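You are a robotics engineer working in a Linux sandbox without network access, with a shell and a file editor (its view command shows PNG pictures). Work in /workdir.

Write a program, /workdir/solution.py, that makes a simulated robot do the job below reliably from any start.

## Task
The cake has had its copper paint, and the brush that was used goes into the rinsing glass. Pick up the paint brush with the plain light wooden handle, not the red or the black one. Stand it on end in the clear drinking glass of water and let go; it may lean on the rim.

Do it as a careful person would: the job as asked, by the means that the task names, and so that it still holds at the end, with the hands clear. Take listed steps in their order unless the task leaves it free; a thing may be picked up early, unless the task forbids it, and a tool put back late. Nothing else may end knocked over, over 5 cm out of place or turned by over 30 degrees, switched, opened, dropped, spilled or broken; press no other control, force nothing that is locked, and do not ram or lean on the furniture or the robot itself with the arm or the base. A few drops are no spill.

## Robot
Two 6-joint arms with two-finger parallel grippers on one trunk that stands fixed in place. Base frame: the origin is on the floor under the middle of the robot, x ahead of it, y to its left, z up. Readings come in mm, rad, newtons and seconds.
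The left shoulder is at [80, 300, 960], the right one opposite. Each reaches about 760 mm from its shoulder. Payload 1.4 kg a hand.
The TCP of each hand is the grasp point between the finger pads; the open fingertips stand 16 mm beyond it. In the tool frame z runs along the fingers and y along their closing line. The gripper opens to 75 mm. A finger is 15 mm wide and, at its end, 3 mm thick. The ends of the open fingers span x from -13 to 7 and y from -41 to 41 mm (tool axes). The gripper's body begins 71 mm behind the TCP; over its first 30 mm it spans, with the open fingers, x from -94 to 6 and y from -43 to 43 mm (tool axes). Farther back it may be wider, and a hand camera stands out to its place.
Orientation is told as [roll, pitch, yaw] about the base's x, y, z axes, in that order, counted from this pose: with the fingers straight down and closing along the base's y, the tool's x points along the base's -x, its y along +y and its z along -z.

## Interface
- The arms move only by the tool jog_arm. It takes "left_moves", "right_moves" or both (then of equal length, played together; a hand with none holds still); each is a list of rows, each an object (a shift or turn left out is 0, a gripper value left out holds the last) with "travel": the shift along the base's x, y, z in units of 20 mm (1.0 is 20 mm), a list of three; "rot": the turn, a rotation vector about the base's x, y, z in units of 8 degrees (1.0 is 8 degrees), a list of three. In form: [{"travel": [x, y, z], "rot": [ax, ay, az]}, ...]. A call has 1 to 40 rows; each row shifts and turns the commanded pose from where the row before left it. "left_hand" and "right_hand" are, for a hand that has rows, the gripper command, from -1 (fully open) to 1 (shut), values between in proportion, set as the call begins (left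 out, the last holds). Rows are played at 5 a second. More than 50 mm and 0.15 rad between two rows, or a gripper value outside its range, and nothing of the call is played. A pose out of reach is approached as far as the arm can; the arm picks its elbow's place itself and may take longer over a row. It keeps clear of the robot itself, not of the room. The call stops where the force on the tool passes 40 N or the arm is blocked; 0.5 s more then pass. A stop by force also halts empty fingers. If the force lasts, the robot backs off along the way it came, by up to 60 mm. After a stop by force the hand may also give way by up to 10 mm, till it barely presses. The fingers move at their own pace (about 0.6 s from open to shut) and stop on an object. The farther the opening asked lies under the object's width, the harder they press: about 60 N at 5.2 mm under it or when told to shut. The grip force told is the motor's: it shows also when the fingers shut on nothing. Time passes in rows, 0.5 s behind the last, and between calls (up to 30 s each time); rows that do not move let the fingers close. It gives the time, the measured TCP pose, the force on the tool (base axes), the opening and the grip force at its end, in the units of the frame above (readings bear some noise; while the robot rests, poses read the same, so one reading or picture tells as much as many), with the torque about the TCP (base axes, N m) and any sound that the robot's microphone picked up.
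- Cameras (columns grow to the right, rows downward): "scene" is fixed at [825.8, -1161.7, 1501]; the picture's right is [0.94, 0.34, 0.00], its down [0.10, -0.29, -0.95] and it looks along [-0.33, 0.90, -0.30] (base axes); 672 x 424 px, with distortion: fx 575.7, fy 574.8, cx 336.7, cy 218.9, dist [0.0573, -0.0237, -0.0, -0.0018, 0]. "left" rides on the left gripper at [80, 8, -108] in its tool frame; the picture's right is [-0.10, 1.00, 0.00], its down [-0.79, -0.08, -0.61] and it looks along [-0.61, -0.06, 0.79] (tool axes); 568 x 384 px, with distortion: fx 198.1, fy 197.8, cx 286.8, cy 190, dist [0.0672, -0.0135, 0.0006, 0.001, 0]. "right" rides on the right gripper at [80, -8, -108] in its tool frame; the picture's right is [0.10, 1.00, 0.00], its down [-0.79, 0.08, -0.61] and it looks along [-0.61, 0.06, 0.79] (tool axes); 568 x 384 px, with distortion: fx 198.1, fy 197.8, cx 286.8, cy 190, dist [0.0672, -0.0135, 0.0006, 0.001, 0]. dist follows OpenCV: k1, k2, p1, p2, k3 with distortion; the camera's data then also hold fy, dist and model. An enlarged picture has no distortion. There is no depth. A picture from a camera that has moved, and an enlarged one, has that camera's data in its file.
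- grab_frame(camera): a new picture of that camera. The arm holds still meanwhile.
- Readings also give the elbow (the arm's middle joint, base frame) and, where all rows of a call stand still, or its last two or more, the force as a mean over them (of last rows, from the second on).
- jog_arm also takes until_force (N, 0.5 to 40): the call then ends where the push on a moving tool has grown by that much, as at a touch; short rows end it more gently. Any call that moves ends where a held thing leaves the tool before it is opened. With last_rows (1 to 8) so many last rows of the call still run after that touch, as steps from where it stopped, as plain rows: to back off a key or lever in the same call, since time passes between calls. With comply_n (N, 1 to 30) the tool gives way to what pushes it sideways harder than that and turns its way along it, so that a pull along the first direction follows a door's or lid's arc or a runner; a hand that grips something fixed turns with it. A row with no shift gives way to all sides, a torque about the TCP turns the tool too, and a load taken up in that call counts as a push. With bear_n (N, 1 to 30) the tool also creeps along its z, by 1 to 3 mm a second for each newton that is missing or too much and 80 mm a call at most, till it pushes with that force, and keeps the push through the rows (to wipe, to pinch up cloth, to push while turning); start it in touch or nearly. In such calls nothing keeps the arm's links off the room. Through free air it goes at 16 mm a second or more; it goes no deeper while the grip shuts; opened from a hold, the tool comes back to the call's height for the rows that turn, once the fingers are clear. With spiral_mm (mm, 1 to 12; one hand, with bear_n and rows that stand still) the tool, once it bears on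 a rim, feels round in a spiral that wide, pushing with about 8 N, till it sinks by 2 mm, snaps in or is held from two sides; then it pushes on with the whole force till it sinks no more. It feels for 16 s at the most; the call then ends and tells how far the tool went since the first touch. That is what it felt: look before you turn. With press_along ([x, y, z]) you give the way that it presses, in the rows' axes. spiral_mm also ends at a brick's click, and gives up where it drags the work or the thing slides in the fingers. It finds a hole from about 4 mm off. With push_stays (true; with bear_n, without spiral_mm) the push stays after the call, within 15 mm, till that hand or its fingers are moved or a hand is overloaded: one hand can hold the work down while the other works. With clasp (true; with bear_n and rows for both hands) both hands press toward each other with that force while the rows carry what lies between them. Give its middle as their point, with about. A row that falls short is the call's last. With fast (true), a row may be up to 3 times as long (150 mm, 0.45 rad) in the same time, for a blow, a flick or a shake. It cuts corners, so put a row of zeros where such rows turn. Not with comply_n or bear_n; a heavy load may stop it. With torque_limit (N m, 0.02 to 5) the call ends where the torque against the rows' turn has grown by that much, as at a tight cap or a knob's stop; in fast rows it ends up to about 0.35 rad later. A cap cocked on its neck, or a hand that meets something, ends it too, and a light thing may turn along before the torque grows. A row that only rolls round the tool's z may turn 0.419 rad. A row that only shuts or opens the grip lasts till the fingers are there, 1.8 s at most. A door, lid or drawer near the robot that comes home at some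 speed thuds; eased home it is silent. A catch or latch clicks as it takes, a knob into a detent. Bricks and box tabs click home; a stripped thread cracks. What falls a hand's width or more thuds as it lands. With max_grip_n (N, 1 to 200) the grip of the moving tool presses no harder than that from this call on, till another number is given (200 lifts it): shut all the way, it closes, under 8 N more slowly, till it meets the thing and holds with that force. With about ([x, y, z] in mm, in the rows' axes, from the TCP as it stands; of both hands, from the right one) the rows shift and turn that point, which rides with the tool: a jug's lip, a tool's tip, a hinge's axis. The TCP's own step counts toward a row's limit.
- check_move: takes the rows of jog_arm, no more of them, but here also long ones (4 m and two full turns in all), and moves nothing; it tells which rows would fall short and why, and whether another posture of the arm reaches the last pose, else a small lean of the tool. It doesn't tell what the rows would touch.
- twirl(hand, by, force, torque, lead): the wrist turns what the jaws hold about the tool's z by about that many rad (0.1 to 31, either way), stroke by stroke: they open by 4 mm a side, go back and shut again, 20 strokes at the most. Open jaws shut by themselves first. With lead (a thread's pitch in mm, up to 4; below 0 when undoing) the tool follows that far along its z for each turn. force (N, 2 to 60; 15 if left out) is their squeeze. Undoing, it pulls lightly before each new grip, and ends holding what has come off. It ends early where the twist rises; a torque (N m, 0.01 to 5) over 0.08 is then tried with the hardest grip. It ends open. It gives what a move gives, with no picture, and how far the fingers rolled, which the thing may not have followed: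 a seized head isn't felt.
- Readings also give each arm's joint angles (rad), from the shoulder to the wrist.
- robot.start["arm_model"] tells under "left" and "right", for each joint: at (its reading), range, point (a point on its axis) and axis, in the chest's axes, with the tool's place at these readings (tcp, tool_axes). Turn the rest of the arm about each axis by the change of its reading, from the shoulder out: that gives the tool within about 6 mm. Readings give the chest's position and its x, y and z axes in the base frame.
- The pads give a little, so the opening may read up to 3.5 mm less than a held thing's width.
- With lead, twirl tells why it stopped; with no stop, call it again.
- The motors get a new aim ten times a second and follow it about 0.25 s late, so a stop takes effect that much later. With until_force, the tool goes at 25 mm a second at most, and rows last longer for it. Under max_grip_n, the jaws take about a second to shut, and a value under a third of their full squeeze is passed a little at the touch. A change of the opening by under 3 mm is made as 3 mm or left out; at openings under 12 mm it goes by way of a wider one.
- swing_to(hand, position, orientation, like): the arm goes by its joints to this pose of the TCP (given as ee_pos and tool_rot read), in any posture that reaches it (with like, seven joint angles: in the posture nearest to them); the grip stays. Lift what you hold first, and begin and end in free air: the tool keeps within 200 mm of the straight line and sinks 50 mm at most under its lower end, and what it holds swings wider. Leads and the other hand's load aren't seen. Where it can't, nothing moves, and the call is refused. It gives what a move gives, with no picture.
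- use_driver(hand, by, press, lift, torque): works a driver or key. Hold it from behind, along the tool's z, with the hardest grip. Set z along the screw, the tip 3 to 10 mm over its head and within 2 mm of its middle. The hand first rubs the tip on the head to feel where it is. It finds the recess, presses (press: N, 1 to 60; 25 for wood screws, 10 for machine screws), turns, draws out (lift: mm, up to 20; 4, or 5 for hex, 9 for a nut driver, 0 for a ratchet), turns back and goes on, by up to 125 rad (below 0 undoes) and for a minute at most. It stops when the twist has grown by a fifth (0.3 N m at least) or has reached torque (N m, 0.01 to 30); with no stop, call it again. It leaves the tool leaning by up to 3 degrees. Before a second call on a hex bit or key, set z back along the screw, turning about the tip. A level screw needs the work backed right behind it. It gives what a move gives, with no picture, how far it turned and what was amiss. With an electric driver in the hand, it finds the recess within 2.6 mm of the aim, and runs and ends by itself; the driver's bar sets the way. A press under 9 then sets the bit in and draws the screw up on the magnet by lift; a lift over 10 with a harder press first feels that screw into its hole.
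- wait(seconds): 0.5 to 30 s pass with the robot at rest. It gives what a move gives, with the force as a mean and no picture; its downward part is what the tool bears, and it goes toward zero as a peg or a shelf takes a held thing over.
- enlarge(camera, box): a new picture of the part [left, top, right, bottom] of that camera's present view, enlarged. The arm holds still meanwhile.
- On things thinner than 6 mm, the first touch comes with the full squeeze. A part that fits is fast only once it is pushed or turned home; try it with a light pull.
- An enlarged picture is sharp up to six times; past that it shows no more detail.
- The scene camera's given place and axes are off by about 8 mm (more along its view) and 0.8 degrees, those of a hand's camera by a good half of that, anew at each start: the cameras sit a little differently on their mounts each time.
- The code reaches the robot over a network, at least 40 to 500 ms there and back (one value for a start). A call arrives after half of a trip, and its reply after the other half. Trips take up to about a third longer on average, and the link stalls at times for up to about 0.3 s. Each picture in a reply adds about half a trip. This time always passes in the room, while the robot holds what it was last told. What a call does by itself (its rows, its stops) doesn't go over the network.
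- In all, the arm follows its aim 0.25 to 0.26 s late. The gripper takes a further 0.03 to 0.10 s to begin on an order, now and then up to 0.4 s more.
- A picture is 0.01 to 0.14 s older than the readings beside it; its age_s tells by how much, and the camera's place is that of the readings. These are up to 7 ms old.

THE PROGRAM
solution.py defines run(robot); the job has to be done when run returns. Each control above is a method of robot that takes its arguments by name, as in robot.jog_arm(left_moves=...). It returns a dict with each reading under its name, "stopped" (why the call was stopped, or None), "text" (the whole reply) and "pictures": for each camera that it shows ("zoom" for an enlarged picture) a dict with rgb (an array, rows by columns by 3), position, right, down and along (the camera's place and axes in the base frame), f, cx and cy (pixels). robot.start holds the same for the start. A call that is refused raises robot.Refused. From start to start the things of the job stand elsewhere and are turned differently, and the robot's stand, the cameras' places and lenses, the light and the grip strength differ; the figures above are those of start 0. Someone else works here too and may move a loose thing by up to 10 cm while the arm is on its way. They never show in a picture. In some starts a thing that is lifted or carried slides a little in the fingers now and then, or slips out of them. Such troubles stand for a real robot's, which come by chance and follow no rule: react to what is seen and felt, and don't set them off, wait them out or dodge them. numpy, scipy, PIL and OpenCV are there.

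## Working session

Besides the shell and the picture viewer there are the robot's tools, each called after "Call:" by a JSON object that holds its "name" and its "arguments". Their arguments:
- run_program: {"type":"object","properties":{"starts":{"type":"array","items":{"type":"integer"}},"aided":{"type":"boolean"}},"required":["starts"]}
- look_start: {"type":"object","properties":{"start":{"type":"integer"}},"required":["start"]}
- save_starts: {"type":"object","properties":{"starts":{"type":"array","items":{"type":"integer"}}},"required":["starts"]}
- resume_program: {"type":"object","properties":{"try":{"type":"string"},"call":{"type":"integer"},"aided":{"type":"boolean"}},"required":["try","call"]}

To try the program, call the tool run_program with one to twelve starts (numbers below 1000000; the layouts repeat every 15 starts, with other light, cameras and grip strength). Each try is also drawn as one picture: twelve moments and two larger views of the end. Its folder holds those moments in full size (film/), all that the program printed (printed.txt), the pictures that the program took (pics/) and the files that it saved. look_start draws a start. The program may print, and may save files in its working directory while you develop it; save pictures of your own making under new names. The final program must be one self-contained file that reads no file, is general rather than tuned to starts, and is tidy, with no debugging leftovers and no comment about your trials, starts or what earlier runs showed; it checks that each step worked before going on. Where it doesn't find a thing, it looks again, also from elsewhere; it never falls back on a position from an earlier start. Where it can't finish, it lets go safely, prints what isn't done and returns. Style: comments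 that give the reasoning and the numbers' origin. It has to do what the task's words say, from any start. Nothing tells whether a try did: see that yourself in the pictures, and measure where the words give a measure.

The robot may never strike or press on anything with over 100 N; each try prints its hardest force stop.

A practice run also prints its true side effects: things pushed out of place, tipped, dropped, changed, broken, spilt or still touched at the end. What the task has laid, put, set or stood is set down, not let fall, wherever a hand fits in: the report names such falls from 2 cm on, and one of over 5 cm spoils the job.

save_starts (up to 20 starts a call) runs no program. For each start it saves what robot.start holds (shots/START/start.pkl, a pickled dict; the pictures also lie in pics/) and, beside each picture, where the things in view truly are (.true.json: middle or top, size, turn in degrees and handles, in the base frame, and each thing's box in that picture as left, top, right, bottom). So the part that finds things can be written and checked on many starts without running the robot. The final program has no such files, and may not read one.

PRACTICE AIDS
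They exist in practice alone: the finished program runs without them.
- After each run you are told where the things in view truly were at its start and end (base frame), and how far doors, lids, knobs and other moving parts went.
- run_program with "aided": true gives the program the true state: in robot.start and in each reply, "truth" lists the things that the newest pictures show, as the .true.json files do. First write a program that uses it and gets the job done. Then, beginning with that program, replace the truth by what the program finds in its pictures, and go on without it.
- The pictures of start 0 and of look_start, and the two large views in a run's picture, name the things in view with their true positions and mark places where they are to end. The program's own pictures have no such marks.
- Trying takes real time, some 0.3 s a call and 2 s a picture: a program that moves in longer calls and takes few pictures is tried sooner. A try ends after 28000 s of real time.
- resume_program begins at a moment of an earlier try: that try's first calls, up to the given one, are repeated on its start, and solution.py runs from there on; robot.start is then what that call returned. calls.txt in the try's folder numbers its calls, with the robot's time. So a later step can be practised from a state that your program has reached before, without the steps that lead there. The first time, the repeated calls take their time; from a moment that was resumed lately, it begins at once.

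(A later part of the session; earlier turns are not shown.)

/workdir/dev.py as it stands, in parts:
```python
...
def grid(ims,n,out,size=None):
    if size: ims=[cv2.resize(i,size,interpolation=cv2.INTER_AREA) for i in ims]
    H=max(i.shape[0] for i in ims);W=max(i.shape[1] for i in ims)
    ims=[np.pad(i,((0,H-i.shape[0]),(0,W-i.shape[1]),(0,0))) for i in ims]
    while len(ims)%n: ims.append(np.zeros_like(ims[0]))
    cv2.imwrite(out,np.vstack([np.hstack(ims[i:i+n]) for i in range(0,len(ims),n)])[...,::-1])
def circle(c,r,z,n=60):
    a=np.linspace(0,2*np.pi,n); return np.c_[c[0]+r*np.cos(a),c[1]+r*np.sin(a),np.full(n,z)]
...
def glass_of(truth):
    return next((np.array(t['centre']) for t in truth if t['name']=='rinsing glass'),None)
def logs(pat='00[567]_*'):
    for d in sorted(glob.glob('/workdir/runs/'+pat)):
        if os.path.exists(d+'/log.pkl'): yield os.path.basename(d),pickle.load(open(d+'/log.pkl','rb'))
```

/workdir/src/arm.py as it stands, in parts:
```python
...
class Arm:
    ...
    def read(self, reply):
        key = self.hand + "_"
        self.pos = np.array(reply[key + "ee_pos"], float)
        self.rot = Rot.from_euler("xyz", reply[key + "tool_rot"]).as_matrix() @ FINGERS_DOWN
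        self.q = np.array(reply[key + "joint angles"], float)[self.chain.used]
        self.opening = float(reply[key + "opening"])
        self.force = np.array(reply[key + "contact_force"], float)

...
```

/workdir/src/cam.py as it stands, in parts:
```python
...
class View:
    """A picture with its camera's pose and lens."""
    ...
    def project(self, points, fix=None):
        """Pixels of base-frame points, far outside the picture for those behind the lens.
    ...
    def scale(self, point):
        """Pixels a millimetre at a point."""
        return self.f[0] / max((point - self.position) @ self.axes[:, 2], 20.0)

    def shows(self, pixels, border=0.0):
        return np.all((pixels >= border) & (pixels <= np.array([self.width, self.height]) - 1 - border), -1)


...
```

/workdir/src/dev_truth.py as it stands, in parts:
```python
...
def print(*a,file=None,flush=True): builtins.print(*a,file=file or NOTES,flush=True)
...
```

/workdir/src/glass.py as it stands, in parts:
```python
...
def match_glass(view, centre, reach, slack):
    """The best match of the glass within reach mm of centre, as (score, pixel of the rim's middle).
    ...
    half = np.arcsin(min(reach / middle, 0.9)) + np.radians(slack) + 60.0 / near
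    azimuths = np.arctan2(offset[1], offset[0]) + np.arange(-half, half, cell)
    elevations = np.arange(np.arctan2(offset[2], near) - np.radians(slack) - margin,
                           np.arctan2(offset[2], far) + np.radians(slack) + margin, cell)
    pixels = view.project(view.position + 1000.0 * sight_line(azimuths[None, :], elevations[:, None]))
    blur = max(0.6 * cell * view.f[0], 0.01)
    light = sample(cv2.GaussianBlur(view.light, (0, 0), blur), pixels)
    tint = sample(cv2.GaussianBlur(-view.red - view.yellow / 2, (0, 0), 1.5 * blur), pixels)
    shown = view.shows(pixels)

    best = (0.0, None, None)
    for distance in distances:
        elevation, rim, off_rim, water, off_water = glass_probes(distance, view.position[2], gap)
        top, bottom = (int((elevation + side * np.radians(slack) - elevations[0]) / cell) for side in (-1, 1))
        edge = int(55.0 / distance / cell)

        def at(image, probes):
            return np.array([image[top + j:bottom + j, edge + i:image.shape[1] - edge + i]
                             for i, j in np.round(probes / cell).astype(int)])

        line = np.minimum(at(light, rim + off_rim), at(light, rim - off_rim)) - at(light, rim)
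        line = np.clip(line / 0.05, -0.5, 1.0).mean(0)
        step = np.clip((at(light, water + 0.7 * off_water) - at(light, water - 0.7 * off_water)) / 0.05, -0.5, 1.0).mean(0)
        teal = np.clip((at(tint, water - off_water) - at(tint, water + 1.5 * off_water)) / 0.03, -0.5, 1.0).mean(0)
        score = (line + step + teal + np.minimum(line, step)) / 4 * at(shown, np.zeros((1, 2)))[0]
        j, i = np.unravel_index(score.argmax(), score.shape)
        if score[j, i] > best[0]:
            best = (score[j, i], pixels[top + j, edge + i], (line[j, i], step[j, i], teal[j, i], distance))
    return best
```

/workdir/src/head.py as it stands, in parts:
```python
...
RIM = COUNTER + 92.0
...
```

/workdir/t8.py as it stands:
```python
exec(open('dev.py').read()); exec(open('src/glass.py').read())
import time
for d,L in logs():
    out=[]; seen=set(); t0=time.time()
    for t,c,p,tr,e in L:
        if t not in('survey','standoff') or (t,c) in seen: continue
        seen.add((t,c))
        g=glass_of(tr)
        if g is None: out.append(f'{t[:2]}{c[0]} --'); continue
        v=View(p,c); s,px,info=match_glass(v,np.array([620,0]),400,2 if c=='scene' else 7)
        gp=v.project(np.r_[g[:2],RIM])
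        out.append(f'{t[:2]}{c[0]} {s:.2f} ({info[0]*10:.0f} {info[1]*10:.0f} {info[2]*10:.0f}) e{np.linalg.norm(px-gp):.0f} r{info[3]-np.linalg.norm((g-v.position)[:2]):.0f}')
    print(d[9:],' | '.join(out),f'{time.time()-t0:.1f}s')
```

View /workdir/pics/a.png

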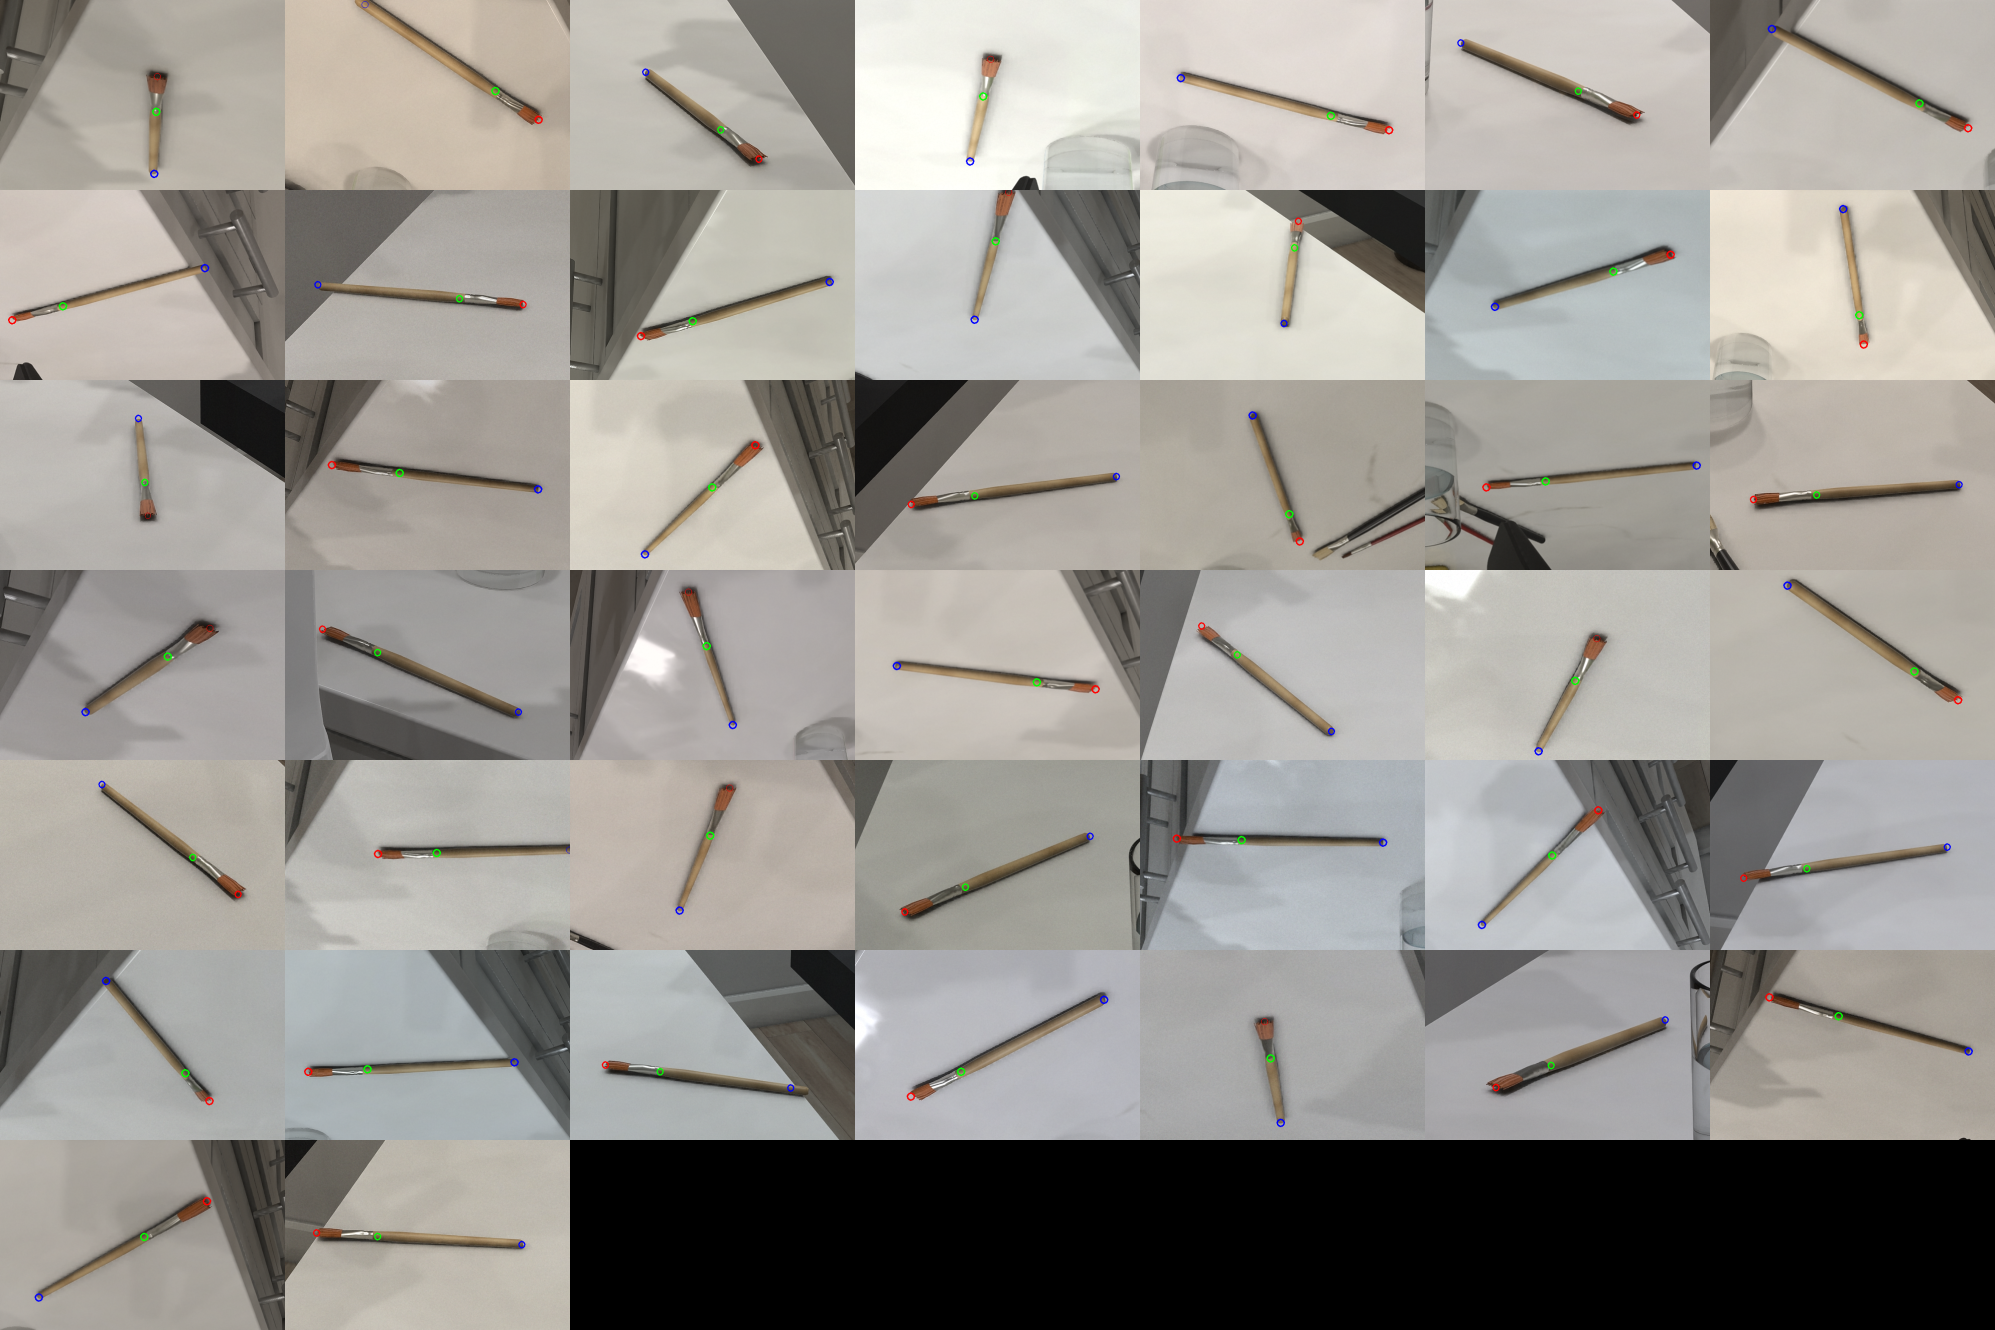

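```bash
cd /workdir; python3 - <<'E'
s=open('src/glass.py').read()
a=s.index("        line = np.minimum(at(light")
b=s.index("        j, i = np.unravel_index")
s=s[:a]+'''        line = np.minimum(at(light, rim + off_rim), at(light, rim - off_rim)) - at(light, rim)
        line = np.interp(line, (-0.04, 0.0, 0.06), (-0.3, 0.0, 1.0)).mean(0)
        step = at(light, water + 0.7 * off_water) - at(light, water - 0.7 * off_water)
        step = np.interp(step, (-0.05, 0.0, 0.05, 0.35, 0.7), (-0.5, 0.0, 1.0, 1.0, -0.5)).mean(0)
        teal = at(tint, water - off_water) - at(tint, water + 1.5 * off_water)
        teal = np.interp(teal, (-0.03, 0.0, 0.04, 0.15, 0.3), (-0.5, 0.0, 1.0, 1.0, -0.5)).mean(0)
        score = (2 * line + step + teal) / 4 * at(shown, np.array([[0.0, 0.0], water.mean(0)])).all(0)
'''+s[b:]
s=s.replace("    shown = view.shows(pixels)\n","    shown = view.shows(pixels) & (light > np.percentile(view.light, 75) - 1.1)\n")
s=s.replace("at(shown, np.array([[0.0, 0.0], water.mean(0)])).all(0)","at(shown, water - off_water).mean(0)")
open('src/glass.py','w').write(s)
E
python3 t8.py
cat > t11.py <<'E'
exec(open('dev.py').read()); exec(open('src/glass.py').read())
import time
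ims=[]
for d,L in logs():
    out=[]; seen=set(); t0=time.time()
    for t,c,p,tr,e in L:
        if t not in('survey_g_z','standoff_z','half_z') or (t,c) in seen or c=='scene': continue
        seen.add((t,c))
        g=glass_of(tr)
        if g is None: out.append(f'{t[:2]}{c[0]} --'); continue
        v=View(p,c); s,px,info=match_glass(v,g,40,2 if c=='scene' else 7)
        gp=v.project(np.r_[g[:2],RIM])
        out.append(f'{t[:2]}{c[0]} {s:.2f} ({info[0]*10:.0f} {info[1]*10:.0f} {info[2]*10:.0f}) e{np.linalg.norm(px-gp)/v.scale(g):.0f} r{info[3]-np.linalg.norm((g-v.position)[:2]):.0f}')
        if s<0.62:
            im=v.rgb.copy(); cv2.circle(im,tuple(np.round(px).astype(int)),3,(255,0,0),-1)
            x0=int(np.clip(px[0]-120,0,v.width-240)); y0=int(np.clip(px[1]-150,0,v.height-240)); ims.append(im[y0:y0+240,x0:x0+240])
    print(d[9:],' | '.join(out),f'{time.time()-t0:.1f}s')
grid(ims,8,'pics/a.png')
E
python3 t11.py
```

```text
2 sul 0.40 (4 9 -0) e20 r22 | sur 0.82 (8 8 9) e7 r6 | sus 0.75 (6 10 8) e8 r14 | stl 0.52 (2 8 8) e43 r145 | sts 0.75 (6 10 8) e8 r14 6.2s
1 sul 0.37 (1 8 5) e235 r190 | sur 0.70 (5 9 8) e5 r-0 | sus 0.70 (6 10 7) e8 r4 | stl 0.49 (2 8 9) e64 r228 | sts 0.68 (5 10 7) e8 r4 5.7s
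10 sul 0.60 (4 7 10) e8 r-4 | sur 0.47 (1 9 7) e8 r2 | sus 0.74 (6 10 8) e3 r8 | str 0.45 (1 10 6) e4 r1 | sts 0.72 (6 10 7) e3 r8 6.1s
3 sul 0.41 (3 7 3) e286 r-62 | sur 0.75 (6 9 8) e14 r-14 | sus 0.68 (6 10 6) e5 r34 | stl 0.41 (2 6 7) e5 r16 | sts 0.69 (6 10 6) e5 r34 6.9s
6 sul 0.41 (3 9 2) e21 r7 | sur 0.82 (7 10 10) e4 r-5 | sus 0.79 (7 9 9) e3 r31 | str 0.84 (7 10 9) e7 r-9 | sts 0.78 (6 10 9) e3 r31 7.3s
0 sul 0.41 (2 6 7) e8 r30 | sur 0.74 (6 10 8) e2 r3 | sus 0.73 (7 8 8) e7 r-13 | stl 0.51 (2 9 6) e100 r252 | sts 0.70 (6 8 7) e7 r-13 6.6s
11 sul 0.49 (3 5 8) e9 r10 | sur 0.70 (5 10 8) e7 r7 | sus 0.73 (7 7 7) e2 r-1 | str 0.56 (3 10 7) e3 r31 | sts 0.73 (7 7 8) e2 r-1 7.4s
12 sul 0.38 (3 9 1) e18 r2 | sur 0.79 (6 9 10) e8 r1 | sus 0.89 (9 10 8) e2 r2 | stl 0.56 (3 7 9) e0 r55 | sts 0.89 (8 10 9) e2 r2 5.6s
13 sul 0.55 (4 5 9) e9 r-8 | sur 0.59 (3 10 8) e5 r7 | sus 0.70 (5 9 9) e7 r3 | str 0.48 (1 10 8) e5 r-19 | sts 0.69 (5 10 8) e7 r3 6.7s
14 sul 0.46 (4 6 5) e8 r-83 | sur 0.61 (4 10 7) e14 r6 | sus 0.85 (8 9 9) e16 r8 | stl 0.50 (3 7 7) e126 r188 | sts 0.82 (8 9 9) e17 r8 6.9s
4 sul 0.46 (1 8 8) e45 r64 | sur 0.85 (8 9 9) e1 r-0 | sus 0.76 (7 7 9) e8 r-16 | stl 0.51 (4 7 7) e34 r-3 | sts 0.75 (7 7 9) e8 r-16 6.3s
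5 sul 0.49 (2 8 8) e7 r-40 | sur 0.82 (7 9 9) e3 r10 | sus 0.79 (7 8 9) e4 r-25 | stl 0.39 (-0 8 7) e9 r7 | sts 0.79 (7 8 9) e4 r-25 5.1s
7 sul 0.56 (4 6 8) e3 r9 | sur 0.62 (3 9 8) e8 r12 | sus 0.73 (8 6 8) e18 r-9 | stl 0.59 (7 3 8) e1 r-15 | sts 0.75 (8 7 8) e18 r-9 6.6s
8 sul 0.52 (3 6 8) e1 r-9 | sur 0.67 (4 9 9) e4 r29 | sus 0.79 (7 9 8) e4 r-9 | str 0.54 (2 9 8) e2 r29 | sts 0.77 (6 10 9) e4 r-9 6.4s
9 sul 0.58 (4 6 8) e4 r3 | sur 0.64 (5 9 7) e7 r14 | sus 0.78 (7 9 9) e3 r5 | stl 0.50 (3 8 7) e86 r324 | sts 0.74 (7 8 7) e3 r5 7.0s
2 sul 0.35 (3 7 0) e64 r-13 | sur 0.86 (9 7 8) e15 r8 | stl 0.58 (4 7 8) e14 r16 | hal 0.57 (4 8 7) e14 r16 0.4s
1 sul 0.51 (3 6 9) e19 r-13 | sur 0.58 (4 7 8) e11 r-3 | stl 0.35 (0 7 7) e13 r16 | hal 0.34 (-1 8 8) e16 r-13 0.4s
10 sul 0.66 (6 6 8) e17 r14 | sur 0.73 (6 9 8) e27 r-12 | str 0.54 (2 8 8) e12 r18 | har 0.49 (4 6 6) e14 r-12 0.4s
3 sul 0.61 (4 9 8) e31 r-14 | sur 0.79 (9 6 8) e31 r-2 | stl 0.38 (2 5 5) e17 r-14 | hal 0.41 (2 7 5) e15 r14 0.4s
6 sul 0.57 (3 9 8) e12 r-15 | sur 0.85 (9 7 9) e8 r-6 | str 0.76 (5 10 10) e12 r-5 | har 0.71 (5 10 9) e12 r-5 0.5s
0 sul 0.47 (5 4 6) e30 r-40 | sur 0.67 (5 9 8) e6 r-19 | stl 0.35 (2 6 4) e12 r36 | hal 0.40 (3 6 4) e12 r36 0.6s
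11 sul 0.56 (4 6 9) e22 r-0 | sur 0.84 (7 9 10) e21 r5 | str 0.55 (4 7 7) e12 r-18 | har 0.54 (2 10 7) e9 r-18 0.4s
12 sul 0.28 (2 8 -1) e63 r-40 | sur 0.83 (8 8 10) e16 r7 | stl 0.59 (4 9 7) e4 r18 | hal 0.54 (4 7 6) e3 r18 0.5s
13 sul 0.64 (5 7 8) e18 r-22 | sur 0.74 (5 10 10) e16 r7 | str 0.55 (2 9 8) e9 r7 | har 0.54 (2 9 8) e9 r7 0.5s
14 sul 0.52 (4 6 8) e23 r-13 | sur 0.66 (5 9 9) e41 r10 | stl 0.26 (2 6 0) e3 r-40 0.4s
4 sul 0.34 (0 8 7) e29 r-40 | sur 0.75 (7 6 9) e3 r7 | stl 0.45 (4 6 5) e99 r-12 | hal 0.39 (2 6 7) e29 r-40 0.5s
5 sul 0.58 (4 6 8) e24 r-16 | sur 0.82 (9 7 9) e9 r16 | stl 0.47 (1 9 8) e25 r9 | hal 0.47 (1 8 8) e22 r-40 0.6s
7 sul 0.56 (4 5 9) e5 r0 | sur 0.79 (6 9 9) e26 r-15 | stl 0.48 (4 2 9) e4 r1 | hal 0.47 (4 2 9) e5 r-20 0.5s
8 sul 0.55 (4 6 8) e2 r-0 | sur 0.70 (5 8 10) e9 r5 | str 0.49 (2 8 7) e7 r-18 | har 0.45 (2 8 7) e7 r-18 0.5s
9 sul 0.49 (1 7 10) e8 r3 | sur 0.58 (3 9 8) e13 r2 | stl 0.40 (1 6 7) e12 r-19 | hal 0.42 (3 5 6) e16 r27 0.5s
```

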